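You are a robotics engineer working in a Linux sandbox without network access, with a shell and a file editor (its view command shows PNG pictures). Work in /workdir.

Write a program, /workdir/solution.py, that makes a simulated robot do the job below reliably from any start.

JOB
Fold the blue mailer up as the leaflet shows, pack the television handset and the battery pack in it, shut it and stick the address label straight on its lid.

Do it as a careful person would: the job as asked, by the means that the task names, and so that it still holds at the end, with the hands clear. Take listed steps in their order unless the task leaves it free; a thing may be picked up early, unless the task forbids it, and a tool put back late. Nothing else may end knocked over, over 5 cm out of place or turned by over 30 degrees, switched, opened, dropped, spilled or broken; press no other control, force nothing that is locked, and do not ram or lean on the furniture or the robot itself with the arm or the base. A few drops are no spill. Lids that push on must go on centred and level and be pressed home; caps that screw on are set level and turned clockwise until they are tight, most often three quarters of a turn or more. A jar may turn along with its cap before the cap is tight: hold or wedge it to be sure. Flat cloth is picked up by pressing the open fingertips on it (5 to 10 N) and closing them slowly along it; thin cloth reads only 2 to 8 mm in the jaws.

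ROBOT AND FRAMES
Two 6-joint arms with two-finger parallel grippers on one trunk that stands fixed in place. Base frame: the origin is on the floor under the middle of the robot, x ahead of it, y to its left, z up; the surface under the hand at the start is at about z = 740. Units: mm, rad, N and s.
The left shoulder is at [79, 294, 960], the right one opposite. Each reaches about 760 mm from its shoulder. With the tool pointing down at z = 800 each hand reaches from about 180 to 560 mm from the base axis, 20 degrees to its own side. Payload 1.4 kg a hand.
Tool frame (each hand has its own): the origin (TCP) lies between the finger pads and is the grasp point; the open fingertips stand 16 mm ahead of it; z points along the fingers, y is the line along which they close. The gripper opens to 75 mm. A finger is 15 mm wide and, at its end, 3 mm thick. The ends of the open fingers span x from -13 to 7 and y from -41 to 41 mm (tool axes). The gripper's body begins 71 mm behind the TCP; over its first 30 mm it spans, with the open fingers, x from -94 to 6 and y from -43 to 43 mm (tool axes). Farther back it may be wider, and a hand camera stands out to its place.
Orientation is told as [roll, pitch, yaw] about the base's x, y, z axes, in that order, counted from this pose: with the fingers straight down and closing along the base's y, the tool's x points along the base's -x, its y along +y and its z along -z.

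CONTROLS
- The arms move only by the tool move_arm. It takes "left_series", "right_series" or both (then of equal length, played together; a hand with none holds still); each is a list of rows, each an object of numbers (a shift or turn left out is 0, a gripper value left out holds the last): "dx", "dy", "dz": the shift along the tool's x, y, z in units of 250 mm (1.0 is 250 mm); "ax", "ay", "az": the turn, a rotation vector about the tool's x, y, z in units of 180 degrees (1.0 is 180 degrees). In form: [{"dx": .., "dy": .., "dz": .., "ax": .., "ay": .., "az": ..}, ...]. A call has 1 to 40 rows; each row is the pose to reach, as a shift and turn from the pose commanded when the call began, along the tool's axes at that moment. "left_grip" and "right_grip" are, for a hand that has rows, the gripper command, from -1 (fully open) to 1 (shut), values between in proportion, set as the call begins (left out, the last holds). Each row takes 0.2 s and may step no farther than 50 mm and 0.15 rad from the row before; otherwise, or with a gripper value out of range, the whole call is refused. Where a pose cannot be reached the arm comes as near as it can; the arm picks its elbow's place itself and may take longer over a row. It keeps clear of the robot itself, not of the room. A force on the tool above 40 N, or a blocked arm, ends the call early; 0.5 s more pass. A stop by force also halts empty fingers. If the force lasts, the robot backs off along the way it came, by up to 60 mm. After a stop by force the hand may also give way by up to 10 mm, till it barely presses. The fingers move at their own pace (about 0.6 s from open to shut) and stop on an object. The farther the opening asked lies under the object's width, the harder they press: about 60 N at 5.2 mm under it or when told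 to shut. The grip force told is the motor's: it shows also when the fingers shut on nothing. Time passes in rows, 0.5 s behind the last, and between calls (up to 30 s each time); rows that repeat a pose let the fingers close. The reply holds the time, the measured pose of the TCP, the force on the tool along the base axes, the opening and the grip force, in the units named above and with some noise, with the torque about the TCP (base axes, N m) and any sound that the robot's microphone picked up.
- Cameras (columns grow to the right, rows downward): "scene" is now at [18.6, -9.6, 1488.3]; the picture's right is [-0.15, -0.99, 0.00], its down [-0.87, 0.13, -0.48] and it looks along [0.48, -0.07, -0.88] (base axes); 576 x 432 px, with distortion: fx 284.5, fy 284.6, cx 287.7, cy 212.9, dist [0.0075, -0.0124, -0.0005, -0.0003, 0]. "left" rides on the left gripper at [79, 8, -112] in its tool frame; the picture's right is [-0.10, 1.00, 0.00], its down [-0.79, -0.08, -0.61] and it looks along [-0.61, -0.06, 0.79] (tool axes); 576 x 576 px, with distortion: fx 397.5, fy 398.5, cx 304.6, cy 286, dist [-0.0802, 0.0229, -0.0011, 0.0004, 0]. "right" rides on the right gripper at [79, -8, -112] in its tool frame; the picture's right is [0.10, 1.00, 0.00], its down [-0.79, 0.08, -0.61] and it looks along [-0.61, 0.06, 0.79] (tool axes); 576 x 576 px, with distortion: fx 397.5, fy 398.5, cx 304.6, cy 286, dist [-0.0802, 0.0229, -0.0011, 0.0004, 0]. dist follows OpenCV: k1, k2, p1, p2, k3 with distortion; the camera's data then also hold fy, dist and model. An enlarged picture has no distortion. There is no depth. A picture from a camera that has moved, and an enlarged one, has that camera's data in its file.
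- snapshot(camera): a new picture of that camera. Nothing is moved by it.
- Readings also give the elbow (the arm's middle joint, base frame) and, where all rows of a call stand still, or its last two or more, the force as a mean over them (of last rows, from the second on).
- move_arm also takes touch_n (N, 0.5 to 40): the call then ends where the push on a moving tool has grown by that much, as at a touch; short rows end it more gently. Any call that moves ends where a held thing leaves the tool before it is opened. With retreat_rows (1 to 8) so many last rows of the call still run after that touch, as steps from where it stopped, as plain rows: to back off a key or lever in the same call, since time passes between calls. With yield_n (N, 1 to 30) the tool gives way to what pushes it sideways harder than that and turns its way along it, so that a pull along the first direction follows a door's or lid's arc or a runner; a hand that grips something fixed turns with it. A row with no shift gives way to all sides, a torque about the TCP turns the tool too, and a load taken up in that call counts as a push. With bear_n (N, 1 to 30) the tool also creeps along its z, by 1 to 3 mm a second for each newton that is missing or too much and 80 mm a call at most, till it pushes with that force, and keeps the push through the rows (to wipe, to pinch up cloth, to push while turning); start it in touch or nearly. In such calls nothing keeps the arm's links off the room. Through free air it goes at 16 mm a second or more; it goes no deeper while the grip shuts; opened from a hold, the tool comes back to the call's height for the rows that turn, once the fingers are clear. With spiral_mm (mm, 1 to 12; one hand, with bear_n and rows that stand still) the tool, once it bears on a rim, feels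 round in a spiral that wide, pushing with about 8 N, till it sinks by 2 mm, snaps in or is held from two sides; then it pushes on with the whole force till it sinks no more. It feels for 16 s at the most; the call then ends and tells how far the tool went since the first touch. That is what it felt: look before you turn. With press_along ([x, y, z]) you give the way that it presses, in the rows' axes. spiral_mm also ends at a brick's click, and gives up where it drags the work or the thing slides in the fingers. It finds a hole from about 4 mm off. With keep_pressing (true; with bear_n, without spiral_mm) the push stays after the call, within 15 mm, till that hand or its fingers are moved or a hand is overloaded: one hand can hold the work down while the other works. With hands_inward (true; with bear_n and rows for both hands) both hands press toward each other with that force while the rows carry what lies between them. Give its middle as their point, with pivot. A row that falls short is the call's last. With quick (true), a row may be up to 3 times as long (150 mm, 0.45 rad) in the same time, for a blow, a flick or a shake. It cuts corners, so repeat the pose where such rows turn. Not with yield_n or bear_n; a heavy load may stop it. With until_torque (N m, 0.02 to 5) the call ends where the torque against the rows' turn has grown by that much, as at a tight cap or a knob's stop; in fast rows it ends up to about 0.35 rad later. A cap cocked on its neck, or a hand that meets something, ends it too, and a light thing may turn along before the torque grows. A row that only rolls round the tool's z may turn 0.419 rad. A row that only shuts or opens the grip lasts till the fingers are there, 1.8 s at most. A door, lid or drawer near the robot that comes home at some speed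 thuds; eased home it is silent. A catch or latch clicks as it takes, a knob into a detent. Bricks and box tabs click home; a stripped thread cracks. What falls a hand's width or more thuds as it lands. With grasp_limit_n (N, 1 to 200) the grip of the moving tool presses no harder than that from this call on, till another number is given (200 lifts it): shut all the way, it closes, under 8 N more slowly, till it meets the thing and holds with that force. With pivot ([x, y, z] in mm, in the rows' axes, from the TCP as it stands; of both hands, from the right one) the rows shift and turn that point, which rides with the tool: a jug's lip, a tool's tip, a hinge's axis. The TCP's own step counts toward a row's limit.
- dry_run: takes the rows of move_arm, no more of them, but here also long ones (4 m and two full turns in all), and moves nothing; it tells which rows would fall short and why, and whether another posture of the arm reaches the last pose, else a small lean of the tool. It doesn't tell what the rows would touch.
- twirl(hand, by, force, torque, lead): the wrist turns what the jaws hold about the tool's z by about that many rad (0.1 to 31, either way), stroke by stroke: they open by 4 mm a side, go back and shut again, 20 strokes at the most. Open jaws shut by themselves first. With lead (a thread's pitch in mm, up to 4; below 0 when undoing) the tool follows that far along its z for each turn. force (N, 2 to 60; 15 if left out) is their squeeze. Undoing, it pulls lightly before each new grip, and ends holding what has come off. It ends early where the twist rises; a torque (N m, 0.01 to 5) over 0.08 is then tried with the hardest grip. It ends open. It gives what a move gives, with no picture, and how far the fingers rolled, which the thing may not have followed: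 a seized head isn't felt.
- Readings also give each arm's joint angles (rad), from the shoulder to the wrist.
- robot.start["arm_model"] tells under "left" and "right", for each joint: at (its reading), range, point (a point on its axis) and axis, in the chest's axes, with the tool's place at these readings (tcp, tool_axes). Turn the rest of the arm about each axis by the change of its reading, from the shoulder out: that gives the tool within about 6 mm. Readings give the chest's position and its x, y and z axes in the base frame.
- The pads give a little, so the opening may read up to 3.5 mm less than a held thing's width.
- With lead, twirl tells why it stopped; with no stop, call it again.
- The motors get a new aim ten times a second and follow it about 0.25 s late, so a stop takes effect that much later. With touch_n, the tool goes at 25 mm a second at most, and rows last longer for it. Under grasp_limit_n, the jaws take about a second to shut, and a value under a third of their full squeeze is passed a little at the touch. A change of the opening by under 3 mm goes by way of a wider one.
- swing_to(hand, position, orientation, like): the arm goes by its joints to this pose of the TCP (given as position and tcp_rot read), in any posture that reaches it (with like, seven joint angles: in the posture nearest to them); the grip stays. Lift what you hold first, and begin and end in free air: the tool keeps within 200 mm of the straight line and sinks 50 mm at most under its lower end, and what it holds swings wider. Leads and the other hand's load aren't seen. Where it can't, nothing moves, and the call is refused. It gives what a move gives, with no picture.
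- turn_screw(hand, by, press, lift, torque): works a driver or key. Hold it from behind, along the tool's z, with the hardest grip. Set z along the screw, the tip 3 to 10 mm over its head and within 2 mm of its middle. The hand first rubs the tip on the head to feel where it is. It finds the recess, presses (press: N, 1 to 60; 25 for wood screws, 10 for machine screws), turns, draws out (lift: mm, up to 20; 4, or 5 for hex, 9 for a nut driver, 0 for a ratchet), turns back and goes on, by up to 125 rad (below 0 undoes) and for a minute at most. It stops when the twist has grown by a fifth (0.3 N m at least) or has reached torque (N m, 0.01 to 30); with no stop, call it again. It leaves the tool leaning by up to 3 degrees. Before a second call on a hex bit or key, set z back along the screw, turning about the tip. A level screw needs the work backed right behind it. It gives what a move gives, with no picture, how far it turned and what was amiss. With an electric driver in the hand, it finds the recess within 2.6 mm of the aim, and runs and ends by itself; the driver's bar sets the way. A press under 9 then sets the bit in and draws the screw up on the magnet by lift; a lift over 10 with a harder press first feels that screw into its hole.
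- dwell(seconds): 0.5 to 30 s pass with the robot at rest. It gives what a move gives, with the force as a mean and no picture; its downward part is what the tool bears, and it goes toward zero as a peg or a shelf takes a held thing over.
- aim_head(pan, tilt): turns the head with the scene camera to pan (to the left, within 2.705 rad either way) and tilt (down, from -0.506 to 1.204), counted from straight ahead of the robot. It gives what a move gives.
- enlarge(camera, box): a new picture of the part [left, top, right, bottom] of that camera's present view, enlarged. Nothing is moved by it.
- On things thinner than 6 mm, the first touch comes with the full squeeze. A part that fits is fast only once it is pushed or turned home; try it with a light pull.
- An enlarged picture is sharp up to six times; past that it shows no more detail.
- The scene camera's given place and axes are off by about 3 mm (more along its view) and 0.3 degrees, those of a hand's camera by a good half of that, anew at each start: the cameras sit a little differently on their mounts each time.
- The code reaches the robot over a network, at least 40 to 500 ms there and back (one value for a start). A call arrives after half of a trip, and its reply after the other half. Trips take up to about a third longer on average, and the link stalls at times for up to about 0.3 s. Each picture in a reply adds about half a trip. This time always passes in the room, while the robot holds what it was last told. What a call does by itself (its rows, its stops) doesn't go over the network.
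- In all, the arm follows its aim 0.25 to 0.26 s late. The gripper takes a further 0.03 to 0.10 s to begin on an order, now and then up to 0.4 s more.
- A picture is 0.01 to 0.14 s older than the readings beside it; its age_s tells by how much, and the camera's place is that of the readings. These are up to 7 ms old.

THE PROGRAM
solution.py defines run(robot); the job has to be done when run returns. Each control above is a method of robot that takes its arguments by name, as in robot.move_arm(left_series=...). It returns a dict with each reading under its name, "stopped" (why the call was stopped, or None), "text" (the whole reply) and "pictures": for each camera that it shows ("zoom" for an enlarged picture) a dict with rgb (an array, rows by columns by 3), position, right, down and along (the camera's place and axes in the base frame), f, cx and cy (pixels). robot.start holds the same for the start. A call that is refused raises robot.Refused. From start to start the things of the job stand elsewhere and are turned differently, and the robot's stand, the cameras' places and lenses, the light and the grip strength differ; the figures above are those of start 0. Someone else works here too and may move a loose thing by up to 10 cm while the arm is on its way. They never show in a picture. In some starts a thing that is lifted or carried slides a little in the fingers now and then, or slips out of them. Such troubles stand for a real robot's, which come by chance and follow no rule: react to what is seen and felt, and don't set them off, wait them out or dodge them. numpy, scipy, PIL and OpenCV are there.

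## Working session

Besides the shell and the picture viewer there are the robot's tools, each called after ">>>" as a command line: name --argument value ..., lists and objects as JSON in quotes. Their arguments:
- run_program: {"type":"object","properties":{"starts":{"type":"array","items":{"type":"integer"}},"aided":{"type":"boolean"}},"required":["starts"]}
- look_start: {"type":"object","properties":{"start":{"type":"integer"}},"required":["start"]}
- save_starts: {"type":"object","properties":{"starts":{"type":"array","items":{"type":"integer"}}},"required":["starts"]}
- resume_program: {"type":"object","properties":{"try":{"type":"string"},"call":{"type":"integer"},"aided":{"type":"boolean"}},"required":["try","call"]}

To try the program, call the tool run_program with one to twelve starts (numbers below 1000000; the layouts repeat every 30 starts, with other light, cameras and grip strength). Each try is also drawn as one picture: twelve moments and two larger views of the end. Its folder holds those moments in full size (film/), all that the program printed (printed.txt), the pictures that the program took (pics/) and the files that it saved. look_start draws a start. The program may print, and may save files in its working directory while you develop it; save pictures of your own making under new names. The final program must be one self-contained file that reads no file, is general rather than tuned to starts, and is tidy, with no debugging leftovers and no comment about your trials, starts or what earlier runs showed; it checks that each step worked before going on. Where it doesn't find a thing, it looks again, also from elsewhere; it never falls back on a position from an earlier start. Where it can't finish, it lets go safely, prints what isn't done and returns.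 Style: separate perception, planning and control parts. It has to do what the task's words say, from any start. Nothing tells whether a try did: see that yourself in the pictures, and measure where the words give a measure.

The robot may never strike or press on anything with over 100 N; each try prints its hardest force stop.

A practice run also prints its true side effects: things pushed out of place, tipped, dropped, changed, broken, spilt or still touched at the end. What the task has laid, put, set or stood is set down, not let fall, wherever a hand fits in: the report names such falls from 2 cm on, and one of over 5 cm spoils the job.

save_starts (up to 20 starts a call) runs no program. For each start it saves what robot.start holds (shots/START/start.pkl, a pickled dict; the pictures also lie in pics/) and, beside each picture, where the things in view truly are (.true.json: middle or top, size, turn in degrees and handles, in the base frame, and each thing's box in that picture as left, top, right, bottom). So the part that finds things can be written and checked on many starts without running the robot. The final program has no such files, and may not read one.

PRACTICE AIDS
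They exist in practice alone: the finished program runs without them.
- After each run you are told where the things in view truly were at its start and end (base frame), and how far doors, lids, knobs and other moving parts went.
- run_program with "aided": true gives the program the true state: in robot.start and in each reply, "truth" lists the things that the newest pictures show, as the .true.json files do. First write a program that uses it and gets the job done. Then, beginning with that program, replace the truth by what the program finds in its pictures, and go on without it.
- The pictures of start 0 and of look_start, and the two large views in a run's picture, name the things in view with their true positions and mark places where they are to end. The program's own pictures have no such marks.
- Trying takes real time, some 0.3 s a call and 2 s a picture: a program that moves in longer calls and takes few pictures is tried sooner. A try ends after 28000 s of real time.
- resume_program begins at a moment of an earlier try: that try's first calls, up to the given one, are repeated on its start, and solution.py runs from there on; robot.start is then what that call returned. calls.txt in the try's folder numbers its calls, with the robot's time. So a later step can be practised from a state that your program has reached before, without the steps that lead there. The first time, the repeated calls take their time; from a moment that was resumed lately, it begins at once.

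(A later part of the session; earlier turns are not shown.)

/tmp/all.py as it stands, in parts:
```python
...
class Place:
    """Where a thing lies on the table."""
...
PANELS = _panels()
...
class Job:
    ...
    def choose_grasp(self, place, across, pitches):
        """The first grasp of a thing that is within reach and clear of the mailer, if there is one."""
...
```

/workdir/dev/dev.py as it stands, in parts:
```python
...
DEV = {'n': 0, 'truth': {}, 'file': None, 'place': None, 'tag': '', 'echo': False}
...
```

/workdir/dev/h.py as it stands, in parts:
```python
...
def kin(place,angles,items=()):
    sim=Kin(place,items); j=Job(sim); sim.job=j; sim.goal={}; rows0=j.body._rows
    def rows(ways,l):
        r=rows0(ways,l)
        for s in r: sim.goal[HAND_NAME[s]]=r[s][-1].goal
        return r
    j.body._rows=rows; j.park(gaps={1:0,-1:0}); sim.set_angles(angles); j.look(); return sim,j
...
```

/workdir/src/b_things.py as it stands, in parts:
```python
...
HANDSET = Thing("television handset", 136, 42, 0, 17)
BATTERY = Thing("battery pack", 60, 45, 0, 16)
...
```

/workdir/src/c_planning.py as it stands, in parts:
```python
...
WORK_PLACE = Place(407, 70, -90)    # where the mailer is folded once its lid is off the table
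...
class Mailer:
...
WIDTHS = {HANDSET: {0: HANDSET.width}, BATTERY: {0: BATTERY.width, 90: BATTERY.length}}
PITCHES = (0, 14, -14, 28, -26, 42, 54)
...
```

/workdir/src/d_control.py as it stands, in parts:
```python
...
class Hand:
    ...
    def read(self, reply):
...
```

```bash
cd /workdir; grep -n "def check_rows" -B22 -A32 dev/dev.py | cut -c1-260; cat > /tmp/b3.py <<'E'
exec(open('/workdir/dev/ld.py').read())
os.chdir('/tmp')
sim,j=kin(WORK_PLACE,{}); DEV['job']=j
j.mailer=Mailer(Place(384,-11,-67),dict.fromkeys(PANELS,0.0))
for thing,yaws in((BATTERY,(180,200,225,250)),(HANDSET,(180,210,240,270))):
    print(thing.name)
    for y in (100,200,290,400,500):
        o=[]
        for x in (580,620,650,675,700,725,750):
            s=[]
            for yaw in yaws:
                g=j.choose_grasp(Place(x,y,yaw),WIDTHS[thing],PITCHES); s.append(f'{g.pitch:3d}' if g else '  -')
            o.append(''.join(s))
        print(y,' |'.join(o),flush=True)
E
python3 /tmp/b3.py
```

```text
83-def restore(robot, run, name):
84-    import glob
85-    x, DEV['n'], DEV['truth'] = pickle.load(open(glob.glob(f'/workdir/runs/{run}*/ck_{name}.pkl')[0], 'rb'))
86-    job = dec(x, {}); [setattr(h,'lead',np.zeros(6)) for h in job.hands.values()]; job.body.robot = robot; job.body.clicks = 0; DEV['job'] = job; job.go = job.body.go; DEV['place'] = job.mailer.place; take_truth(robot.start)
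87-    for h in job.hands.values():
88-        before = h.read_tcp; h.read(robot.start); log('restored', h.name, h.read_tcp - before)
89-    return job
90-BALLS=np.array([[93, 1, -121, 8], [89, 0, -35, 6], [-20, -16, -60, 17], [24, -106, -93, -6], [-44, -3, -216, 43], [-152, -44, -94, -6], [-114, 85, -103, -10], [-148, -5, -29, -31], [-118, -8, -197, 25], [-118, 0, -165, 32], [-80, -30, -28, 2], [18, 6, -155,
91-def link_frames(arm,q):
92-    total,shift,out=np.eye(3),np.zeros(3),[]
93-    for point,axis,angle in zip(arm.points,arm.axes,q-arm.home):
94-        step=rotation(axis*angle); shift=shift+total@(point-step@point); total=total@step
95-        M=np.eye(4); M[:3,:3]=total; M[:3,3]=shift; out.append(M)
96-    return np.array(out)
97-def balls(arm,q,cache={}):
98-    key=arm.points[0,1]>0
99-    if key not in cache:
100-        T=np.eye(4); T[:3,3],T[:3,:3]=arm.pose(np.zeros(6)); cache[key]=np.linalg.inv(link_frames(arm,np.zeros(6)))@T
101-    M=(link_frames(arm,q)@cache[key])[BLINK]; return np.einsum('kij,kj->ki',M[:,:3,:3],BALLS[:,:3])+M[:,:3,3]
102-def arms_gap(a,b):
103-    D=np.linalg.norm(a[:,None]-b[None],axis=2)-BALLS[:,3][:,None]-BALLS[:,3][None]; i,j=np.unravel_index(D.argmin(),D.shape)
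104-    return D.min(),f'{BLINK[i]}{BALLS[i,:3].astype(int).tolist()}>{BLINK[j]}{BALLS[j,:3].astype(int).tolist()}'.replace(' ','')
105:def check_rows(body,rows):
106-    worst={}; q={s:h.arm.solve(h.told.tcp,h.told.axes,h.told.goal)[0] for s,h in body.hands.items()}
107-    for i in range(0,len(next(iter(rows.values())))):
108-        for s in rows:
109-            r=rows[s][i]; h=body.hands[s]; q[s]=h.arm.solve(r.tcp,r.axes,q[s])[0]
110-            for k,x in((h.name+' trunk',trunk_gap(r.tcp,r.axes)+8),(h.name+' joint',np.degrees(np.minimum(q[s]-h.arm.low,h.arm.high-q[s]).min())*4)):
111-                if x<worst.get(k,(8,))[0]: worst[k]=(round(x),i)
112-        x,w=arms_gap(*(balls(body.hands[s].arm,q[s]) for s in(LEFT,RIGHT)))
113-        if x<worst.get('arms',(8,))[0]: worst['arms']=(round(x),i,w)
114-    if worst: log('   NEAR',worst)
battery pack
100  28 28 28 28 | 28 42 42 28 | 42 42 42 42 | 42 54 54 42 | 54  - 54 54 | 54  -  - 54 |  -  -  -  -
200  14 14 14 14 | 28 28 28 28 | 28 42 42 28 | 42 42 42 42 | 42 54 54 42 | 54 54  - 54 | 54  -  - 54
290  14 14 14  0 | 28 28 28 28 | 28 28 42 28 | 42 42 42 42 | 42 42 54 42 | 54 54  - 54 | 54 54  - 54
400  14 14 14 14 | 28 28 28 28 | 28 28 42 42 | 42 42 42 42 | 42 42 54 54 | 54 54  - 54 | 54 54  -  -
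500  28 28 28 28 | 28 28 42 42 | 42 42 42 42 | 42 42 54 54 | 54 54 54  - | 54 54  -  - |  -  -  -  -
television handset
100  28 28  --26 | 28 42  -  - | 42 54  -  - | 42  -  -  - | 54  -  -  - | 54  -  -  - |  -  -  -  -
200  14 14  0-14 | 28 28  -  - | 28 42  -  - | 42 42  -  - | 42 54  -  - | 54  -  -  - | 54  -  -  -
290  14 14 14 14 | 28 28-14  - | 28 42 54  - | 42 42  -  - | 42 42  -  - | 54 54  -  - | 54  -  -  -
400  14 14 14-14 | 28 28 28  - | 28 42 42  - | 42 42 54  - | 42 42  -  - | 54 54  -  - | 54  -  -  -
500  28 28 28-26 | 28 28 42  - | 42 42 42  - | 42 42 54  - | 54 54  -  - | 54 54  -  - |  -  -  -  -
```

```bash
cd /workdir; for s in 46 73 77 67 71 68; do echo "=== $s"; grep -n -B5 -A3 -i 'setback\|STOP' runs/088_start$s/log.txt | cut -c1-300 | head -40; done
```

```text
=== 46
4-   found television handset  (array([480. , 360.8, 180.5]), array([-7. ,  1.8,  2.5]))
5-   found battery pack  (array([275. , 209.2, 229.8]), array([-4. ,  2.2,  1.8]))
6-   found battery pack near (array([273.8, 214.5, 228.8]), array([-5.2,  7.5,  0.8]))
7-   found battery pack near (array([274.2, 213.2, 228.8]), array([-4.8,  6.2,  0.8]))
8-[35] slide<square_up t=53 |r[-84 -54   5] P[ -9.3   7.6 -34.1] g0 |l[-74 168   6] P[ 1.9  6.  -8.3] g0
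9:      > stopped in row 14 (right hand): the force on the tool passed its limit at 40 N (the readings are from after the stop); the commanded pose is now the measured one box(409,-20,-32,t0)
10:!!! setback stopped in row 14 (right hand): the force on the tool passed its limit at 40 N (the readings are from after the stop); the commanded pose is now the measured one
11-[36] insist<recover t=54 |r[-84 -54   6] P[ 0.   0.  -0.6] g14 box(410,-20,-32,t0)
12-[37] insist<recover t=57 |r[-72 -77 129] P[-0.7 -0.2 -0.5] g14
13-[38] settle<insist t=58 |r[-74 -78 131] P[-0.4  0.1 -1.1] g14
--
96-[275] insist<push_side_wall t=692 |r[72  2 50] P[-0.6 -0.3 -1.7] g50 Ro=90 Rt=80 Ri=24
97-[276] insist<push_side_wall t=693 |r[75  3 43] P[ 0.2 -0.2 -2.8] g45 F=83 B=83 Rbe=93 Rt=85 Ri=32
98-[277] insist<push_side_wall t=695 |r[80  2 32] P[ 0.1 -0.1 -2.9] g34 F=84 B=84 Rfe=91 Rbe=92 Rt=88 Ri=53
99-[278] insist<push_side_wall t=697 |r[89  4 31] P[-0.4  0.  -4.1] g20 Rfe=90 Rbe=90 Ro=89 Rt=89 Ri=73
100-[279] insist<lock_tabs t=698 |r[92  3 31] P[-0.1 -0.1 -1.3] g12 |l[-46  -2   5] P[  0.7   0.4 -17.1] g0
101:      > stopped in row 3 (right hand): the held thing left the tool; the commanded pose is now the measured one F=83 Rfe=89 Rbe=89 Ro=90 Rt=70 Ri=106
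102-[280] insist<lock_tabs t=700 |r[92 -1 29] P[ 0.2 -0.2 -0.3] g12
103-[281] insist<lock_tabs t=702 |r[93 -1 29] P[-0.  -0.2  1.3] g9 box(409,65,-91,t0) Rfe=90 Rbe=90 Ri=110
104-[282] insist<lock_tabs t=703 |r[93 -1 30] P[-0.  -0.2  1.3] g17 Rt=69 Ri=109
105-[283] insist<lock_tabs t=705 |r[90 -1 30] P[ 0.3 -0.2 -0.2] g17 B=83 Rfe=89 Rbe=89 Ro=89 Ri=99
106-[284] insist<lock_tabs t=708 |r[92 -1 30] P[ 0.1 -0.3 -0.3] g12
107:      > stopped in row 4 (right hand): the held thing left the tool; the commanded pose is now the measured one F=82 Rfe=90 Rbe=90 Ro=90 Rt=70 Ri=103
108-[285] insist<lock_tabs t=709 |r[92 -2 30] P[ 0.1 -0.2 -0.2] g15
109:      > stopped in row 1 (right hand): the held thing left the tool; the commanded pose is now the measured one box(408,65,-91,t0) Rfe=89 Rbe=89 Ro=89 Rt=69 Ri=102
110-[286] insist<lock_tabs t=710 |r[93 -1 30] P[ 0.1 -0.1 -0.4] g12
111:      > stopped in row 4 (right hand): the held thing left the tool; the commanded pose is now the measured one B=82 Ro=90 Rt=71 Ri=104
112-[287] insist<lock_tabs t=712 |r[95 -3 28] P[ 0.1 -0.2  0.1] g11 Rfe=90 Rbe=90 Rt=70 Ri=109
113-[288] insist<lock_tabs t=714 |r[95 -4 27] P[ 0.  -0.2 -3.7] g9 box(407,65,-91,t0) Rt=72 Ri=108
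114-   NEAR {'arms': (7, 4, '4[-118,0,-165]>2[-173,-79,-72]')}
--
164-[351] insist<push_side_wall t=868 |l[-74  -1  47] P[ 0.5 -0.1 -1.8] g50 Lt=88 Li=18
165-[352] insist<push_side_wall t=869 |l[-77   0  41] P[ 0.2  0.6 -3.5] g45 Lt=89 Li=32
166-[353] insist<push_side_wall t=872 |l[-81   2  27] P[-0.3  0.1 -1.5] g34 Lt=90 Li=56
167-[354] insist<push_side_wall t=874 |l[-90   0  24] P[-0.4 -0.5 -0.9] g20 Lfe=89 Lbe=89 Lo=89 Lt=88 Li=77
168-[355] insist<lock_tabs t=876 |r[39 -1  5] P[ -0.5   0.3 -16.7] g0 |l[-93   1  25] P[-0.6 -0.9  2.6] g12
169:      > stopped in row 4 (left hand): the held thing left the tool; the commanded pose is now the measured one box(408,66,-91,t0) Lfe=90 Lbe=90 Lo=90 Lt=70 Li=107
170-[356] insist<lock_tabs t=877 |l[-94  -1  27] P[-0.2 -0.3  0.8] g12 box(407,66,-90,t0)
171-[357] insist<lock_tabs t=879 |l[-94  -2  27] P[ 0.1 -0.1  2.1] g8 Li=110
172-[358] insist<lock_tabs t=881 |l[-94  -2  26] P[-0.1 -0.2  2.5] g17 box(406,69,-91,t0) Lfe=89 Lbe=89 Lo=89 Li=100
=== 73
5-   found battery pack  (array([368.5, 268.5, 160.8]), array([-4.5,  0.5,  0.8]))
6-   found battery pack near (array([368.2, 270. , 160.5]), array([-4.8,  2. ,  0.5]))
7-   found battery pack near (array([368.2, 269. , 159.8]), array([-4.8,  1. , -0.2]))
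8-   NEAR {'arms': (-2, 15, '5[-32,5,-176]>2[-173,-79,-72]')}
9-[35] slide<square_up t=51 |r[ 34 -64   8] P[-18.2   9.9 -57.3] g0 |l[-136   27    5] P[-0.5  5.6  2.6] g0
10:      > stopped in row 8 (left hand): the force on the tool passed its limit at 40 N (the readings are from after the stop); the commanded pose is now the measured one box(400,14,-42,t0)
11:!!! setback stopped in row 8 (left hand): the force on the tool passed its limit at 40 N (the readings are from after the stop); the commanded pose is now the measured one
12-[36] insist<recover t=53 |r[ 34 -67   4] P[0.1 0.2 0.6] g14
13-[37] insist<recover t=56 |r[ 50 -80 124] P[0.3 0.9 0.3] g14
14-[38] settle<insist t=57 |r[ 52 -76 135] P[-0.3  0.2 -2.6] g14
--
101-[269] insist<push_side_wall t=676 |r[73  2 48] P[-0.6 -0.2 -2.4] g50 Rt=84 Ri=20
102-[270] insist<push_side_wall t=678 |r[76  3 41] P[-0.2  0.3 -3.5] g45 F=84 B=84 Ro=90 Rt=88 Ri=30
103-[271] insist<push_side_wall t=680 |r[82  3 30] P[-0.2 -0.  -2.5] g34 Rfe=90 Rbe=90 Ro=89 Rt=91 Ri=52
104-[272] insist<push_side_wall t=682 |r[90  4 29] P[-0.1 -0.6 -2.7] g20 Rbe=89 Rt=92 Ri=71
105-[273] insist<lock_tabs t=684 |r[94  3 30] P[ 0.2 -1.   0. ] g11 |l[-44  -1   5] P[  0.1   0.2 -15.7] g0
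106:      > stopped in row 4 (right hand): the held thing left the tool; the commanded pose is now the measured one box(406,70,-90,t0) F=83 B=83 Rbe=90 Ro=90 Rt=70 Ri=108
107-[274] insist<lock_tabs t=686 |r[93  1 31] P[-0.2 -0.1 -1.1] g11
108-[275] insist<lock_tabs t=688 |r[93  1 31] P[-0.4  0.1  0.1] g9 Rt=69 Ri=111
109-[276] insist<lock_tabs t=690 |r[90  1 32] P[-0.   0.3 -0.1] g17 Rfe=89 Rbe=89 Rt=70 Ri=96
110-[277] insist<lock_tabs t=691 Ro=89 Rt=71
111-[278] insist<lock_tabs t=693 |r[93  0 32] P[-0.5  0.3 -1.9] g11
112:      > stopped in row 4 (right hand): the held thing left the tool; the commanded pose is now the measured one box(406,71,-90,t0) Ro=90 Rt=70 Ri=107
113-[279] insist<lock_tabs t=695
114-[280] insist<lock_tabs t=697 |r[93  0 29] P[ 0.  -0.3 -4.5] g9 Rfe=90 Rbe=90 Rt=69 Ri=111
115-   NEAR {'arms': (-4, 5, '4[-118,0,-165]>2[-173,-79,-72]')}
--
140-[315] insist<push_side_wall t=788 |l[-74  -2  48] P[ 0.8  0.3 -1.9] g50 Lt=87 Li=18
141-[316] insist<push_side_wall t=790 |l[-77  -1  42] P[ 0.3  0.7 -3.6] g45 Lt=89 Li=31
142-[317] insist<push_side_wall t=791 |l[-81   1  31] P[-0.2  0.4 -3.6] g34 Li=53
143-[318] insist<push_side_wall t=793 |l[-90   0  25] P[-0.4 -0.4 -1.6] g21 Li=74
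144-[319] insist<lock_tabs t=796 |r[40 -2  4] P[ -0.7   0.4 -16.3] g0 |l[-94  -2  26] P[-0.7 -0.6  1.5] g12
145:      > stopped in row 4 (left hand): the held thing left the tool; the commanded pose is now the measured one box(405,71,-90,t0) Lfe=89 Lbe=89 Lt=70 Li=106
146-   NEAR {'arms': (0, 0, '4[-118,0,-165]>2[-173,-79,-72]')}
147-[320] insist<lock_tabs t=797
148-   NEAR {'arms': (4, 0, '4[-118,0,-165]>2[-173,-79,-72]')}
--
218---- crease the right wing (call 413)
219-[414] flatten_wing<work_through t=989 |r[179 102 107] P[-2.2 -0.2  0.7] g54
220-[415] flatten_wing<work_through t=992 |r[ 80  88 102] P[-1.1  0.  -0.4] g55 Rw=106
=== 77
19-[60] slide<square_up t=92 |r[-14 112   0] P[ -5.2  -2.9 -10.6] g0 |l[ 79 -95   7] P[  7.2   1.7 -12.1] g0 box(398,40,-154,t0)
20-[61] slide<square_up t=93
21-[62] slide<square_up t=95 box(398,41,-154,t0)
22-[63] slide<square_up t=96
23-[71] slide<square_up t=114 |r[ 90 106   2] P[ -2.7  -5.3 -11.6] g0 |l[  -3 -142    7] P[  6.4   0.4 -25.5] g0
24:      > stopped in row 14 (left hand): the force on the tool passed its limit at 40 N (the readings are from after the stop); the commanded pose is now the measured one box(374,41,-137,t0)
25:!!! setback stopped in row 14 (left hand): the force on the tool passed its limit at 40 N (the readings are from after the stop); the commanded pose is now the measured one
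26-[72] insist<recover t=115 |r[ 96 104   5] P[-0.6  0.5 -1.6] g14
27-[73] insist<recover t=117 |r[ 95 129 128] P[0.6 0.  0.8] g14
28-[74] settle<insist t=118 |r[ 94 130 136] P[ 0.3 -0.5 -2.9] g14
--
64-## (398,72,-91) 0.99 B=82 L=-34 T=5 Rw=21 Rbe=-10 Lbe=-11
65-=== checkpoint 178 at call 178
66---- fold the front wall (call 178)
67-   NEAR {'left trunk': (-7, 21)}
68-[179] reach<prop_front_wall t=341 |r[ 36  79 109] P[-0.  -0.5  0.3] g0 |l[ -19 -134   29] P[  9.6  18.7 -27.7] g0
69:      > stopped in row 22 (left hand): the force on the tool passed its limit at 40 N (the readings are from after the stop) (hand on the robot's body); the commanded pose is now the measured one B=81 L=-31 Lbe=-10
70:!!! setback stopped in row 22 (left hand): the force on the tool passed its limit at 40 N (the readings are from after the stop) (hand on the robot's body); the commanded pose is now the measured one
71-[180] insist<recover t=342 |r[ 36  80 109] P[-0.1 -0.2  0.3] g14
72-[181] insist<recover t=344 |r[ 37  57 150] P[-0.1 -0.   0.1] g14
73-[182] settle<insist t=345
--
159-[345] insist<push_side_wall t=785 |l[-74  -2  56] P[ 1.4  0.  -0.9] g56 Lt=73 Li=13
160-[346] insist<push_side_wall t=786 |l[-75  -1  49] P[ 0.8  0.1 -2.2] g50 Lfe=91 Lbe=91 Lt=86 Li=19
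161-[347] insist<push_side_wall t=788 |l[-78   0  41] P[ 0.2  0.2 -2.8] g45 F=84 Lt=88 Li=33
162-[348] insist<push_side_wall t=789 |l[-82   1  32] P[ 0.3  0.4 -4.2] g34 Lfe=90 Lbe=90 Li=52
163-[349] insist<push_side_wall t=791 |r[40 -1  4] P[ -0.5   0.1 -16. ] g0 |l[-90   2  29] P[ 0.5  0.4 -4.3] g20
164:      > stopped in row 4 (left hand): the held thing left the tool; the commanded pose is now the measured one Li=74
165-[350] insist<push_side_wall t=792 |r[42 -2  1] P[ -0.7   0.3 -14.7] g0
166-[351] insist<lock_tabs t=794 |r[40 -1  3] P[ -1.1   0.6 -16.2] g0 |l[-94   2  30] P[-0.1 -0.5 -0.2] g11
167:      > stopped in row 4 (left hand): the held thing left the tool; the commanded pose is now the measured one Lt=70 Li=107
168-[352] insist<lock_tabs t=796
169-[353] insist<lock_tabs t=798 |l[-95   1  29] P[ 0.1 -0.6  1.6] g8 Lt=68 Li=112
170-[354] insist<lock_tabs t=799 |l[-93   0  29] P[-0.2 -0.6  1.7] g17 Lfe=89 Lbe=89 Lo=89 Lt=70 Li=100
171-[355] insist<lock_tabs t=800 Li=99
172-[356] insist<lock_tabs t=802 |l[-95   0  29] P[ 0.  -0.6  0.1] g12
173:      > stopped in row 3 (left hand): the held thing left the tool; the commanded pose is now the measured one box(380,83,-87,t0) B=84 Lo=90 Lt=69 Li=107
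174-[357] insist<lock_tabs t=804 |l[-95  -2  29] P[ 0.1 -0.3 -0.3] g12 box(379,84,-87,t0) Lt=70 Li=106
175-[358] insist<lock_tabs t=806 |l[-95  -2  29] P[ 0.2 -0.  -5. ] g9 box(379,82,-87,t0) Lfe=90 Lbe=90 Lt=69 Li=111
176-   NEAR {'arms': (5, 14, '4[-118,-8,-197]>5[-152,-44,-94]')}
=== 67
107-[287] insist<lock_tabs t=672 |r[92  2 21] P[ 0.  -0.1 -2.5] g18
108-[288] insist<lock_tabs t=673 |r[91  2 28] P[ 0.4 -0.2 -0. ] g18 Ri=98
109-[289] insist<lock_tabs t=674 |r[92  2 28] P[ 0.3 -0.2 -0.1] g13 Ro=90 Ri=102
110-[290] insist<lock_tabs t=676 |r[92  1 27] P[ 0.2 -0.1 -4.2] g11 Rfe=90 Rbe=90 Rt=70 Ri=106
111-[291] insist<lock_tabs t=679 |r[93 -4  1] P[  1.   -0.7 -14.6] g9 |l[-45  -4   5] P[  0.8   0.7 -17.3] g0
112:      > stopped in row 9 (right hand): the force on the tool passed its limit at 40 N (the readings are from after the stop); the commanded pose is now the measured one box(407,75,-88,t0) B=82 Rt=77 Ri=103
113:!!! setback stopped in row 9 (right hand): the force on the tool passed its limit at 40 N (the readings are from after the stop); the commanded pose is now the measured one
114-[292] insist<recover t=680 |r[96 -5  2] P[-0.7  0.2 -0.7] g23 Rfe=89 Rbe=89 Ri=102
115-[293] insist<recover t=682 |r[107 -21 129] P[-0.4  0.1 -0. ] g23 Rw=19
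116-[294] settle<insist t=683 |r[107 -20 134] P[-0.6  0.4 -1.8] g23
--
146-[338] insist<lock_tabs t=788 |l[-93   1  25] P[-0.6 -1.4  3.2] g13 Lfe=90 Lbe=90 Lo=90 Lt=70 Li=104
147-[339] insist<lock_tabs t=790 |l[-95   1  25] P[-0.3 -1.4  4.6] g9 Li=110
148-[340] insist<lock_tabs t=792 |l[-93   1  26] P[-0.7 -1.3  4.2] g17 Lfe=89 Lbe=89 Lo=89 Li=101
149-[341] insist<lock_tabs t=793 |l[-93   1  27] P[-0.8 -1.2  1.8] g17 Li=99
150-[342] insist<lock_tabs t=794 |r[39 -3  4] P[ -0.7   0.5 -16.2] g0 |l[-94   1  27] P[-0.4 -1.2  1.9] g11
151:      > stopped in row 4 (left hand): the held thing left the tool; the commanded pose is now the measured one Lfe=90 Lbe=90 Lo=90 Li=107
152-   NEAR {'arms': (-1, 0, '4[-118,0,-165]>2[-173,-79,-72]')}
153-[343] insist<lock_tabs t=796 box(406,75,-87,t0)
154-   NEAR {'arms': (2, 0, '4[-118,0,-165]>2[-173,-79,-72]')}
=== 71
92-[256] insist<push_side_wall t=602 |r[74  2 49] P[-1.  -0.1 -2.8] g50 B=83 Rw=34 Rt=83 Ri=20
93-[257] insist<push_side_wall t=604 |r[77  2 44] P[-0.6  0.4 -3.7] g45 F=84 Rt=88 Ri=27
94-[258] insist<push_side_wall t=605 |r[80  3 35] P[-0.3  0.3 -4.2] g34 B=84 Rt=90 Ri=46
95-[259] insist<push_side_wall t=607 |r[91  4 32] P[-0.6 -0.1 -4.3] g18 Ro=89 Ri=73
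96-[260] insist<lock_tabs t=609 |r[93  3 33] P[ 0.  -0.3 -1.5] g12 |l[-46  -2   5] P[  0.8   0.4 -17.4] g0
97:      > stopped in row 4 (right hand): the held thing left the tool; the commanded pose is now the measured one Rfe=89 Rbe=89 Ro=90 Rt=70 Ri=106
98-[261] insist<lock_tabs t=611 |r[92  1 31] P[-0.  -0.3 -0.9] g12
99-[262] insist<lock_tabs t=613 |r[93  1 32] P[-0.2 -0.3  0.5] g9 B=83 Rfe=90 Rbe=90 Ri=110
100-[263] insist<lock_tabs t=614 |r[91  0 32] P[ 0.  -0.1  0.5] g17 box(409,77,-90,t0) F=83 Rfe=89 Rbe=89 Ro=89 Ri=97
--
129-[301] insist<push_side_wall t=706 |l[-74  -1  47] P[ 0.6  0.1 -2.2] g50 Lt=89 Li=17
130-[302] insist<push_side_wall t=708 |l[-77   0  40] P[ 0.1  0.4 -2.9] g45 Lt=90 Li=31
131-[303] insist<push_side_wall t=709 |l[-83   1  32] P[ 0.2  0.6 -4.6] g34 Lfe=90 Lbe=90 Li=51
132-[304] insist<push_side_wall t=712 |l[-91   0  24] P[-0.2 -0.3 -1.4] g20 Lfe=89 Lbe=89 Lo=89 Li=74
133-[305] insist<lock_tabs t=713 |r[41 -1  3] P[ -0.4   0.1 -15.7] g0 |l[-93   0  25] P[ 0.  -0.2  1.5] g14
134:      > stopped in row 2 (left hand): the held thing left the tool; the commanded pose is now the measured one Lt=71 Li=101
135-   NEAR {'arms': (6, 2, '4[-118,0,-165]>2[-173,-79,-72]')}
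136-[306] insist<lock_tabs t=714
137:      > stopped in row 1 (left hand): the held thing left the tool; the commanded pose is now the measured one Lt=70 Li=103
138-   NEAR {'arms': (6, 3, '4[-118,0,-165]>2[-173,-79,-72]')}
139-[307] insist<lock_tabs t=715 |l[-96  -4  26] P[-0.  -0.   0.8] g12
140:      > stopped in row 4 (left hand): the held thing left the tool; the commanded pose is now the measured one box(408,78,-90,t0) Lfe=90 Lbe=90 Lo=90 Li=107
141-   NEAR {'arms': (7, 0, '4[-118,0,-165]>2[-173,-79,-72]')}
142-[308] insist<lock_tabs t=717
143-[309] insist<lock_tabs t=719 |l[-95  -5  27] P[0. 0. 2.] g9 Li=110
--
256-[478] tuck_flap<work_through t=1051 |r[23 -9 90] P[-0.2  3.7 -1.2] g57 |l[-89  -9  62] P[ -0.4  -1.4 -15. ] g0 L=55 T=112 Lfe=90 Lt=84 Li=97
257-[479] tuck_flap<work_through t=1054 |r[ 22 -15  76] P[-0.1  1.6 -3.6] g56 L=65 T=111
258-[480] tuck_flap<work_through t=1055 |r[ 21 -20  75] P[-0.1 -1.1 -7.2] g57 L=70 T=103
259-   lag [4.9 0.6 4.2]
260-[482] tuck_flap<work_through t=1060 |r[ 22 -23  59] P[ -0.1  -0.3 -12.1] g56
261:      > stopped in row 9 (right hand): the force on the tool passed its limit at 40 N (the readings are from after the stop); the commanded pose is now the measured one box(395,15,-91,t0) L=92 T=88 Lfe=89 Lt=82
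262:!!! setback stopped in row 9 (right hand): the force on the tool passed its limit at 40 N (the readings are from after the stop); the commanded pose is now the measured one
263-[483] insist<recover t=1061 |r[ 21 -23  59] P[ 0.1  0.  -0.1] g70 box(393,14,-91,t0) F=83 T=87 Lfe=90
264-[484] insist<recover t=1063 |r[ 21 -23 125] P[ 0.  -0.5  2.1] g70
265-[485] settle<insist t=1064 |r[ 20 -23 129] P[-0.  -0.1  0.2] g70
=== 68
51-[142] prop_front_wall<fold_front_wall t=282 |r[ 36  84 103] P[-0.3  0.1  0.3] g0 box(401,88,-88,t9)
52-[144] fold_front_wall<work_through t=288 |r[12  7 -1] P[  0.2   0.2 -16.8] g0 box(401,88,-88,t0) F=19
53-   NEAR {'arms': (4, 20, '5[-20,-16,-60]>5[-114,85,-103]')}
54-[145] fold_front_wall<work_through t=292 |r[11  4 -2] P[  0.7  -1.9 -16.1] g0 |l[-17 -77  40] P[ 21.2  74.7 -88.9] g0
55-      > left hand out of reach, approached as far as the arm can: row 15 (row 15: the arm would meet the other arm; short by 5.0 mm and 0.052 rad) F=62
56:!!! setback a hand could not follow its way
57-[146] insist<recover t=294 |r[9 6 5] P[-0.6  0.4 -2.9] g14 |l[-18 -75  42] P[0.4 0.9 4.4] g0 box(407,88,-89,t1) F=59 L=-31
58-[147] insist<recover t=296 |r[ 48   0 131] P[-0.3  0.1 -0.2] g14 |l[ -5 -58  58] P[-0.7 -1.4  2.5] g0 box(432,73,-90,t15) F=31 B=71
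59-[148] settle<insist t=297
--
115-[291] insist<push_side_wall t=695 |r[75  2 49] P[-0.7 -0.5 -2.3] g50 Rfe=94 Rbe=94 Rt=76 Ri=30
116-[292] insist<push_side_wall t=696 |r[78  2 42] P[-0.3  0.  -3.3] g45 Rfe=93 Rbe=93 Ro=90 Rt=81 Ri=41
117-[293] insist<push_side_wall t=698 |r[82  1 30] P[ 0.1 -0.1 -2.4] g34 Rfe=89 Rbe=89 Ro=88 Rt=83 Ri=62
118-[294] insist<push_side_wall t=700 |r[91  3 28] P[ 0.1 -0.1 -3.2] g21 Ro=89 Rt=74 Ri=90
119-[295] insist<lock_tabs t=701 |r[94  3 29] P[ 0.4 -0.8  0.3] g12 |l[-45  -1   4] P[  0.4   0.3 -16.2] g0
120:      > stopped in row 4 (right hand): the held thing left the tool; the commanded pose is now the measured one Ro=90 Rt=69 Ri=107
121-[296] insist<lock_tabs t=703 |r[93  0 29] P[ 0.2 -0.3 -0. ] g12 box(414,84,-88,t0) Ri=106
122-[297] insist<lock_tabs t=705 |r[94  0 29] P[-0.3 -0.1  1. ] g9 box(413,84,-88,t0) Rfe=90 Rbe=90 Ri=111
123-[298] insist<lock_tabs t=706 |r[93  1 30] P[-0.1 -0.1  1.1] g17 Rfe=89 Rbe=89 Ro=89 Rt=68 Ri=103
--
159-[342] insist<push_side_wall t=811 |l[-75  -1  46] P[ 0.9  0.2 -2.5] g50 Lt=84 Li=23
160-[343] insist<push_side_wall t=812 |l[-78   0  40] P[ 0.3  0.7 -3.8] g45 Lt=87 Li=36
161-[344] insist<push_side_wall t=814 |l[-81   1  30] P[-0.   0.5 -3. ] g34 B=84 Lt=88 Li=54
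162-[345] insist<push_side_wall t=816 |l[-90   1  22] P[-0.5 -0.7  0.1] g22 Lt=87 Li=77
163-[346] insist<lock_tabs t=818 |r[39  0  5] P[ -0.5   0.1 -16.2] g0 |l[-94   1  23] P[-0.3 -0.9  3.3] g12
164:      > stopped in row 4 (left hand): the held thing left the tool; the commanded pose is now the measured one box(414,85,-88,t0) Lt=70 Li=108
165-[347] insist<lock_tabs t=819 |l[-94  -2  27] P[-0.1 -0.3  0.7] g12 box(413,85,-88,t0)
166-[348] insist<lock_tabs t=821 |l[-94  -3  27] P[-0.  -0.1  2.1] g9 Li=110
167-[349] insist<lock_tabs t=822 |l[-95  -3  27] P[-0.  -0.   1.9] g16 Lt=69 Li=109
```

```bash
cd /workdir; cat src/f_walls.py; cat src/h_label.py
```

```text
    # ---- sliding the blank ----

    def slide(self, path, pressing):
        """Press both hands on the card, as a function of its place says, and take it along a path."""
        tracks = {}
        for side in SIDES:
            ways = [pressing(place, side) for place in path]
            drags = [10 * TABLE_FRICTION * step / max(np.linalg.norm(step), 15)
                     for step in np.diff([way.point for way in ways], axis=0)]
            tracks[side] = [way.moved(force=drag - 10 * UP) for way, drag in zip(ways, [0] + drags)]
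        self.reach({side: track[0].moved(UP * 14) for side, track in tracks.items()},
                   dict.fromkeys(SIDES, 0))
        self.bear({side: track[0] for side, track in tracks.items()}, 10)
        self.go({side: [replace(track[0], force=track[1].force)] + track[1:] for side, track in tracks.items()},
                step=15)
        for _ in range(4):
            lags = {side: (track[-1].point - self.hands[side].point(track[-1].at)) * (1, 1, 0)
                    for side, track in tracks.items()}
            span = unit(tracks[RIGHT][-1].point - tracks[LEFT][-1].point)
            stretch = (lags[RIGHT] - lags[LEFT]) @ span * span / 2
            lags = {side: lag - side * stretch for side, lag in lags.items()}
            if max(map(np.linalg.norm, lags.values())) < 5:
                break
            self.go({side: [self.hands[side].way.moved(lag, self.hands[side].way.force, 2)]
                     for side, lag in lags.items()})
        self.lift_off(SIDES)
        self.mailer.place = path[-1]

    def square_up(self, goal):
        """Slide and turn the flat blank to the place where it is folded."""
        for _ in range(14):
            self.find_blank()
            place = self.mailer.place
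            if place.distance(goal) < 12 and abs(wrap(place.yaw - goal.yaw)) < 4:
                return
            path = route(place, goal, *hindrances(self.eyes.scene()))
            beyond = [abs(p.yaw - place.yaw) > 52 for p in path] + [True]
            path = path[:beyond.index(True)]
            self.slide(path, partial(dragging, drag_points(path), 14))
        raise Setback("the blank does not follow the hands")

    # ---- the back wall ----

    def open_wing(self):
        holder = self.mailer.way((-70, 170, CARD), tool(-V, 22, unit(V + U)))
        self.pry(RIGHT, ("wing", RIGHT), (138.5, 177), turn(V, -4) @ tool(-V, 6, V), holder, 54)
        self.go({RIGHT: [self.hands[RIGHT].way.moved(self.mailer.place.axes @ vec(34, 0, -15))]}, step=12)
        self.mailer.angles["wing", RIGHT] = rest_after(54)
        self.lift_off(SIDES)

    def grip_wing(self, holder):
        """Hold the base down with the left hand and take the right wing in the other."""
        mailer, gap = self.mailer, 42
        wall, wing = mailer.angles["back"], mailer.angles["wing", RIGHT]
        grip = on_wing(mailer, wall, mailer.angles["lid"], 0, wing - 10)
        if wall < 15 and wing < 40:
            lower = TIP - vec(0, gap / 2 + 3, 0)
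            ways = [replace(grip, point=mailer.place.world(point), at=lower)
                    for point in ((160, 155, 45), (156, 178, 12), (152, 178, 3), (118, 178, 3))]
        else:
            ways = [grip.moved(-back * grip.axes @ UP) for back in (48, 0)]
        self.reach({LEFT: holder.moved(UP * 14), RIGHT: ways[0]}, {RIGHT: gap, LEFT: 0})
        self.bear({LEFT: holder}, 15)
        self.go({RIGHT: ways[1:]}, step=10)
        self.go({RIGHT: [grip.moved(rows=5)]}, {RIGHT: 0})

    def release_wing(self, wall, lid):
        """Let the creases spring back to about the given angles, and draw the fingers off."""
        free = on_wing(self.mailer, wall, lid, 0)
        self.go({RIGHT: [free]}, step=15)
        self.go({}, {RIGHT: 30})
        self.go({RIGHT: [free.moved(-50 * free.axes @ UP)]})
        self.lift_off(SIDES)

    def raise_lid(self):
        """Fold the back wall far enough for the lid to stay off the table."""
        mailer = self.mailer
        self.grip_wing(mailer.way((15, -22, CARD), tool(-U, 14, heading(30))))
        self.go({RIGHT: [on_wing(mailer, wall, min(80 - wall, 0))
                        for wall in between(mailer.angles["back"], 96)]}, step=15)
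        self.body.wait(3)
        self.go({RIGHT: [on_wing(mailer, 75, 0, 0.5)]}, step=15)
        self.release_wing(49, -2)

    def fold_back_wall(self):
        """Take the wall over by the lid's wing; the lid stays upright and so bends back."""
        mailer = self.mailer
        rest, lid = mailer.angles["back"], mailer.angles["lid"]
        self.grip_wing(mailer.way((15, -32, CARD), tool(-U, 22, heading(50))))
        self.go({LEFT: [self.hands[LEFT].way.moved(force=mailer.place.axes @ V * 3 - UP * 16)],
                 RIGHT: [on_wing(mailer, wall, np.interp(wall, (80, WALL_STOP), (lid, -62)))
                        for wall in between(rest, WALL_STOP + 7)]}, step=15)
        self.crease(RIGHT)
        self.go({RIGHT: [on_wing(mailer, 112, -48, 0.4)]}, step=15)
        self.release_wing(86, -33)

    def shift_to(self, goal):
        """Slide the blank, whose side walls still lie flat, a short way."""
        self.slide([self.mailer.place, goal], partial(dragging, {side: vec(128 * side, -12, CARD) for side in SIDES}, 14))

    # ---- the front wall and the ears ----

    def prop_front_wall(self):
        """Tip the blank up by its lid and let its front edge down on the left fingers."""
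        mailer = self.mailer
        prop = mailer.way((FRONT_EDGE[0] + 9, FRONT_EDGE[1] + 10, 2), at_front_wall(0))
        self.reach({RIGHT: tipping(mailer, -10), LEFT: prop.moved(mailer.place.axes @ vec(0, -26, 12))},
                   dict.fromkeys(SIDES, 0))
        self.go({RIGHT: [tipping(mailer, angle) for angle in between(-10, 25, 4)]})
        DEV.get("hook", lambda *_: 0)("tipped")  # DEV
        self.go({LEFT: [prop.moved(UP * 5, rows=5), prop.moved(force=-3 * UP, rows=4)]})
        self.go({RIGHT: [tipping(mailer, angle) for angle in between(25, -8, 5)]})
        DEV.get("hook", lambda *_: 0)("let down")  # DEV
        mailer.place = replace(mailer.place, x=mailer.place.x + 4)

    def fold_front_wall(self):
        mailer, ahead = self.mailer, self.mailer.place.axes @ V
        first = max(mailer.angles["front"], 16)
        flat = mailer.angles["front"] < 12
        if flat:
            self.prop_front_wall()
        else:
            self.reach({LEFT: behind_front_wall(mailer, first, 0).moved(-14 * ahead)}, {LEFT: 0})
        holder = mailer.way((10, 8, CARD), tool(heading(-14), 27, -U), -18 * UP)
        self.reach({RIGHT: holder.moved(UP * 30)}, {RIGHT: 0})
        left = self.hands[LEFT].way
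        self.go({RIGHT: [holder.moved(UP * 14), holder.moved(UP * 4, -UP * 2, 5), replace(holder, rows=8)],
                 LEFT: [left, left, left.moved(force=flat * (4 * ahead - 3 * UP))]})
        DEV.get("hook", lambda *_: 0)("propped")  # DEV
        ways = [behind_front_wall(mailer, angle) for angle in (first, *between(first, WALL_STOP, 6))]
        ways[0].rows = 6
        self.go({LEFT: ways, RIGHT: [resisting(holder, way) for way in ways]}, step=15)
        DEV.get("hook", lambda *_: 0)("over")  # DEV
        self.crease(LEFT)
        self.go({LEFT: [behind_front_wall(mailer, *way) for way in ((112, 0.4), (80, 0), (60, 0))]},
                step=15)
        self.lift_off(SIDES, 70)

    def hold_for_ears(self, side):
        """Hold the far side wall down, and make the other hand ready for the ears of its side."""
        mailer = self.mailer
        holder = mailer.way((-140 * side, -12, CARD), tool(-side * U - 0.4 * V, 22, side * U))
        self.reach({-side: holder.moved(UP * 14), side: watching(mailer.place, side)}, dict.fromkeys(SIDES, 0))
        self.bear({-side: holder}, 14)

    def nudge_back_ear(self, side):
        """Push a back ear out from under the wing."""
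        mailer = self.mailer
        rest, outward = mailer.angles["back ear", side], mailer.place.axes @ U * side
        start = behind_ear(mailer, side, rest, 0, 13)
        self.hold_for_ears(side)
        self.reach({side: start.moved(40 * outward)})
        self.go({side: [start] + [behind_ear(mailer, side, a) for a in between(rest, 92)]}, step=12)
        self.go({side: [self.hands[side].way.moved(force=self.hands[side].way.force, rows=4),
                        behind_ear(mailer, side, 60, 0), behind_ear(mailer, side, 40, 0).moved(35 * outward)]})
        self.lift_off(SIDES, 70)

    def fold_ears(self, side, walls):
        self.hold_for_ears(side)
        for wall in walls:
            self.twist_ear(side, wall)
        self.lift_off([-side], 70)

    def twist_ear(self, side, wall):
        """Take an ear in the fingers and turn it far enough for it to rest square to its wall."""
        mailer, rest = self.mailer, self.mailer.angles[wall + " ear", side]
        first = max(rest, 14)
        grip = on_ear(mailer, wall, side, first)
        astride = replace(grip, point=on_ear(mailer, wall, side, rest).point)
        self.reach({side: astride.moved(-48 * astride.axes @ UP)}, {side: 34})
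        self.go({side: [astride]}, step=15)
        self.go({side: [grip.moved(rows=5)]}, {side: 0}, grasp_limit_n=25)
        self.go({side: [on_ear(mailer, wall, side, angle) for angle in between(first, 150)]})
        self.body.wait(10)
        self.go({side: [on_ear(mailer, wall, side, angle) for angle in between(150, 90)]})
        self.go({}, {side: 18}, grasp_limit_n=200)
        self.lift_off([side], 55)

    # ---- the side walls ----

    def raise_side_wall(self, side):
        """Pry a side wall up, push it upright and crease its top."""
        mailer, holder = self.mailer, holding(self.mailer, -side)
        inner, edge, upright = ("inner", side), vec(side * 224.5, 0), at_side_wall(side, 4, -4)
        u, _, w = np.abs(folded(mailer.angles, inner, (*edge, 0)))
        if w < 13:
            self.pry(side, inner, edge, upright, holder, 54)
        else:
            first = rolling(mailer, side, WEDGE)[0].moved()
            if u > 185:
                first = mailer.way((side * (u + 12), 0, np.clip(w - 12, 4, 50)), upright)
            self.reach({side: first, -side: holder.moved(UP * 14)}, dict.fromkeys(SIDES, 0))
            self.bear({-side: holder})
        self.push_side_wall(side, rolling(mailer, side, WEDGE), holder)
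        if u > 185 and self.hands[side].push() @ mailer.place.axes @ U * side > -0.8:
            raise Setback("a side wall slipped off the finger")
        self.push_side_wall(side, rolling(mailer, side, LIFT), holder)
        self.iron_ridge(side, holder)

    def push_side_wall(self, side, ways, holder, gap=0):
        DEV["chunk"] = DEV.get("roll chunk", 40)  # DEV
        self.body.insist({side: ways, -side: [resisting(holder, way) for way in ways]}, {side: gap}, step=10)

    def iron_ridge(self, side, holder):
        """Press the narrow strip at the top of a raised side wall flat."""
        mailer = self.mailer
        for ways in (((3.5, 4),), ((4.5, 12), (5.5, 21, 6)), ((5.5, 21, 8, 60), (5.5, 21, 12, 60))):
            self.push_side_wall(side, [ironing(mailer, side, *way) for way in ways], holder)
        eased = ironing(mailer, side, 2, 2, 5)
        self.go({side: [eased, eased.moved(mailer.place.axes @ vec(75 * side, 0, 22))], -side: [holder]}, step=20)
        self.lift_off([-side], 80)

    def press_side_wall(self, side):
        """Press on the ridge of a side wall whose tabs stand in their slots, till they click."""
        mailer, holder = self.mailer, holding(self.mailer, -side)
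        self.reach({side: ironing(mailer, side, 0, 0, 1, 76).moved(14 * UP), -side: holder.moved(UP * 14)},
                   dict.fromkeys(SIDES, 0))
        self.bear({-side: holder})
        for ways in (((0, 0), (0.5, 4, 4)), ((1, 14, 6),), ((2, 22, 8),)):
            if self.body.clicks < TABS:
                self.push_side_wall(side, [ironing(mailer, side, *way, lean=76) for way in ways], holder)
        self.lift_off(SIDES, 40)

    def lock_side_wall(self, side):
        """Tuck a creased side wall's inner panel in and stroke it down till its tabs click."""
        mailer, holder = self.mailer, holding(self.mailer, -side)
        first = rolling(mailer, side, STRADDLE)[0].moved(mailer.place.axes @ vec(16 * side, 0, 14))
        self.reach({side: first, -side: holder.moved(UP * 14)}, {side: STRADDLE[0], -side: 0})
        self.bear({-side: holder})
        for stroke in (STRADDLE, *TUCK):
            self.push_side_wall(side, rolling(mailer, side, stroke), holder, stroke[0])
        self.lock_tabs(side)
        self.lift_off([side], 100)
        self.lift_off([-side], 80)

    def lock_tabs(self, side):
        """Pinch the wall together, then stroke it downward till both of its tabs have clicked."""
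        mailer, move = self.mailer, self.body.insist
        for grip, push in PINCHES:
            move({side: [pinching(mailer, side, 28, 0, 3)]}, {side: 11.5})
            move({side: [pinching(mailer, side, 27, min(push, 4), 6)]}, {side: 0}, grasp_limit_n=grip)
            rolled = self.hands[side].gap > 2.5 * CARD
            if rolled and push > 0 and self.body.clicks < TABS:
                move({side: [pinching(mailer, side, height, push) for height in (22, 16, 12)]})
                move({side: [pinching(mailer, side, 14, 0, 3)]})
            move({}, {side: 17}, grasp_limit_n=200)
            move({side: [pinching(mailer, side, 28, 0, 2)]})
            if self.body.clicks >= TABS or not rolled:
                break

    # ---- the label ----

    def choose_label_grasp(self, label):
        """A grasp that the right hand reaches both at the feeder and at the box, and the box's place."""
        slack = self.hands[RIGHT].slack
        for grasp, place in label_grasps():
            ways = on_label(label, grasp)
            ways += [ways[-1].moved(70 * UP)]
            ways += [laying_label(Mailer(replace(place, yaw=place.yaw + off), {}), grasp, slope)
                     for off in (-7, 7) for slope in (46, 10)]
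            if all(slack(way) > 6 for way in ways):
                return grasp, place
        raise Setback("the label is out of reach")

    def turn_box(self, goal):
        points = {side: vec(76 * side, 0, LABEL_SPOT[2]) for side in SIDES}
        self.slide([self.mailer.place, goal], partial(dragging, points, 26))

    def take_label(self, label, grasp, rise):
        before, behind, under, lifting, shut = on_label(label, grasp, rise)
        self.go({RIGHT: [before.moved(UP * 40), before]}, {RIGHT: LABEL_GAPS[grasp.pitch]}, step=45, free=True)
        self.go({RIGHT: [behind, under.moved(rows=4), under.moved(rows=2), lifting.moved(rows=6)]}, step=10)
        self.go({}, {RIGHT: 29})
        self.go({RIGHT: [shut.toward(lifting, 0.3).moved(rows=2)]}, {RIGHT: 16})
        self.pinched = grasp
        with suppress(Setback):
            self.go({RIGHT: [shut.moved(rows=4)]}, {RIGHT: 0}, grasp_limit_n=200)
        self.body.insist({RIGHT: [shut.moved(label.axes @ vec(24, 0, 75))]}, {RIGHT: 0}, step=7)

    def lay_label(self):
        """Set the label's far end on the lid, roll it down and pin it while the fingers leave."""
        mailer, grasp, back = self.mailer, self.pinched, self.mailer.place.axes @ -V
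        above = laying_label(mailer, grasp, 46)
        pin = mailer.way(LABEL_SPOT + vec(-8, 18, 0), tool(-U, 48, unit(U - 0.3 * V)))
        self.go({RIGHT: [above.moved(UP * 45), above.moved(UP * 22)]}, free=True)
        self.go({RIGHT: [above.moved(UP * 12)], LEFT: [pin.moved(mailer.place.axes @ vec(-110, 30, 60))]},
                {LEFT: 0}, free=True)
        self.pinched = None
        self.go({RIGHT: [above] + [laying_label(mailer, grasp, slope) for slope in between(46, 11, 8)]}, step=5)
        self.go({LEFT: [pin.moved(UP * 22)]}, free=True)
        self.bear({LEFT: pin}, 7)
        way = self.hands[RIGHT].way
        self.body.insist({RIGHT: [way.moved(rows=3)]}, {RIGHT: 14})
        self.body.insist({RIGHT: [way.moved(back * 26), way.moved(back * 36 + UP * 25)]}, step=6)
        self.lift_off(SIDES, 35)

    def stick_label(self, grasp):
        label = self.things.pop(LABEL)
        self.go({RIGHT: [on_label(label, grasp)[0].moved(UP * 50)]}, {RIGHT: OPEN}, step=45, free=True)
        picture = self.eyes.hand(RIGHT)
        seen = find_thing(picture, LABEL, label)
        if seen and seen.distance(label) > 35:
            raise Setback("the label is no longer where it was")
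        label, rise = label_rise(picture, seen) if seen else (self.locate(LABEL), 0.0)
        log("   rise", rise)  # DEV
        self.things.pop(LABEL, None)
        self.take_label(label, grasp, rise)
        self.lay_label()

    def rub_label(self):
        """Hold the box and stroke the label down, lane by lane from its far end."""
        holder, ways = rubbing(self.mailer, self.label)
        self.reach({LEFT: holder.moved(UP * 16), RIGHT: ways[0].moved(UP * 16)}, dict.fromkeys(SIDES, 0))
        self.bear({LEFT: holder, RIGHT: ways[0]})
        self.go({RIGHT: ways}, step=12)
        self.lift_off(SIDES)
        self.rubbed = True
```

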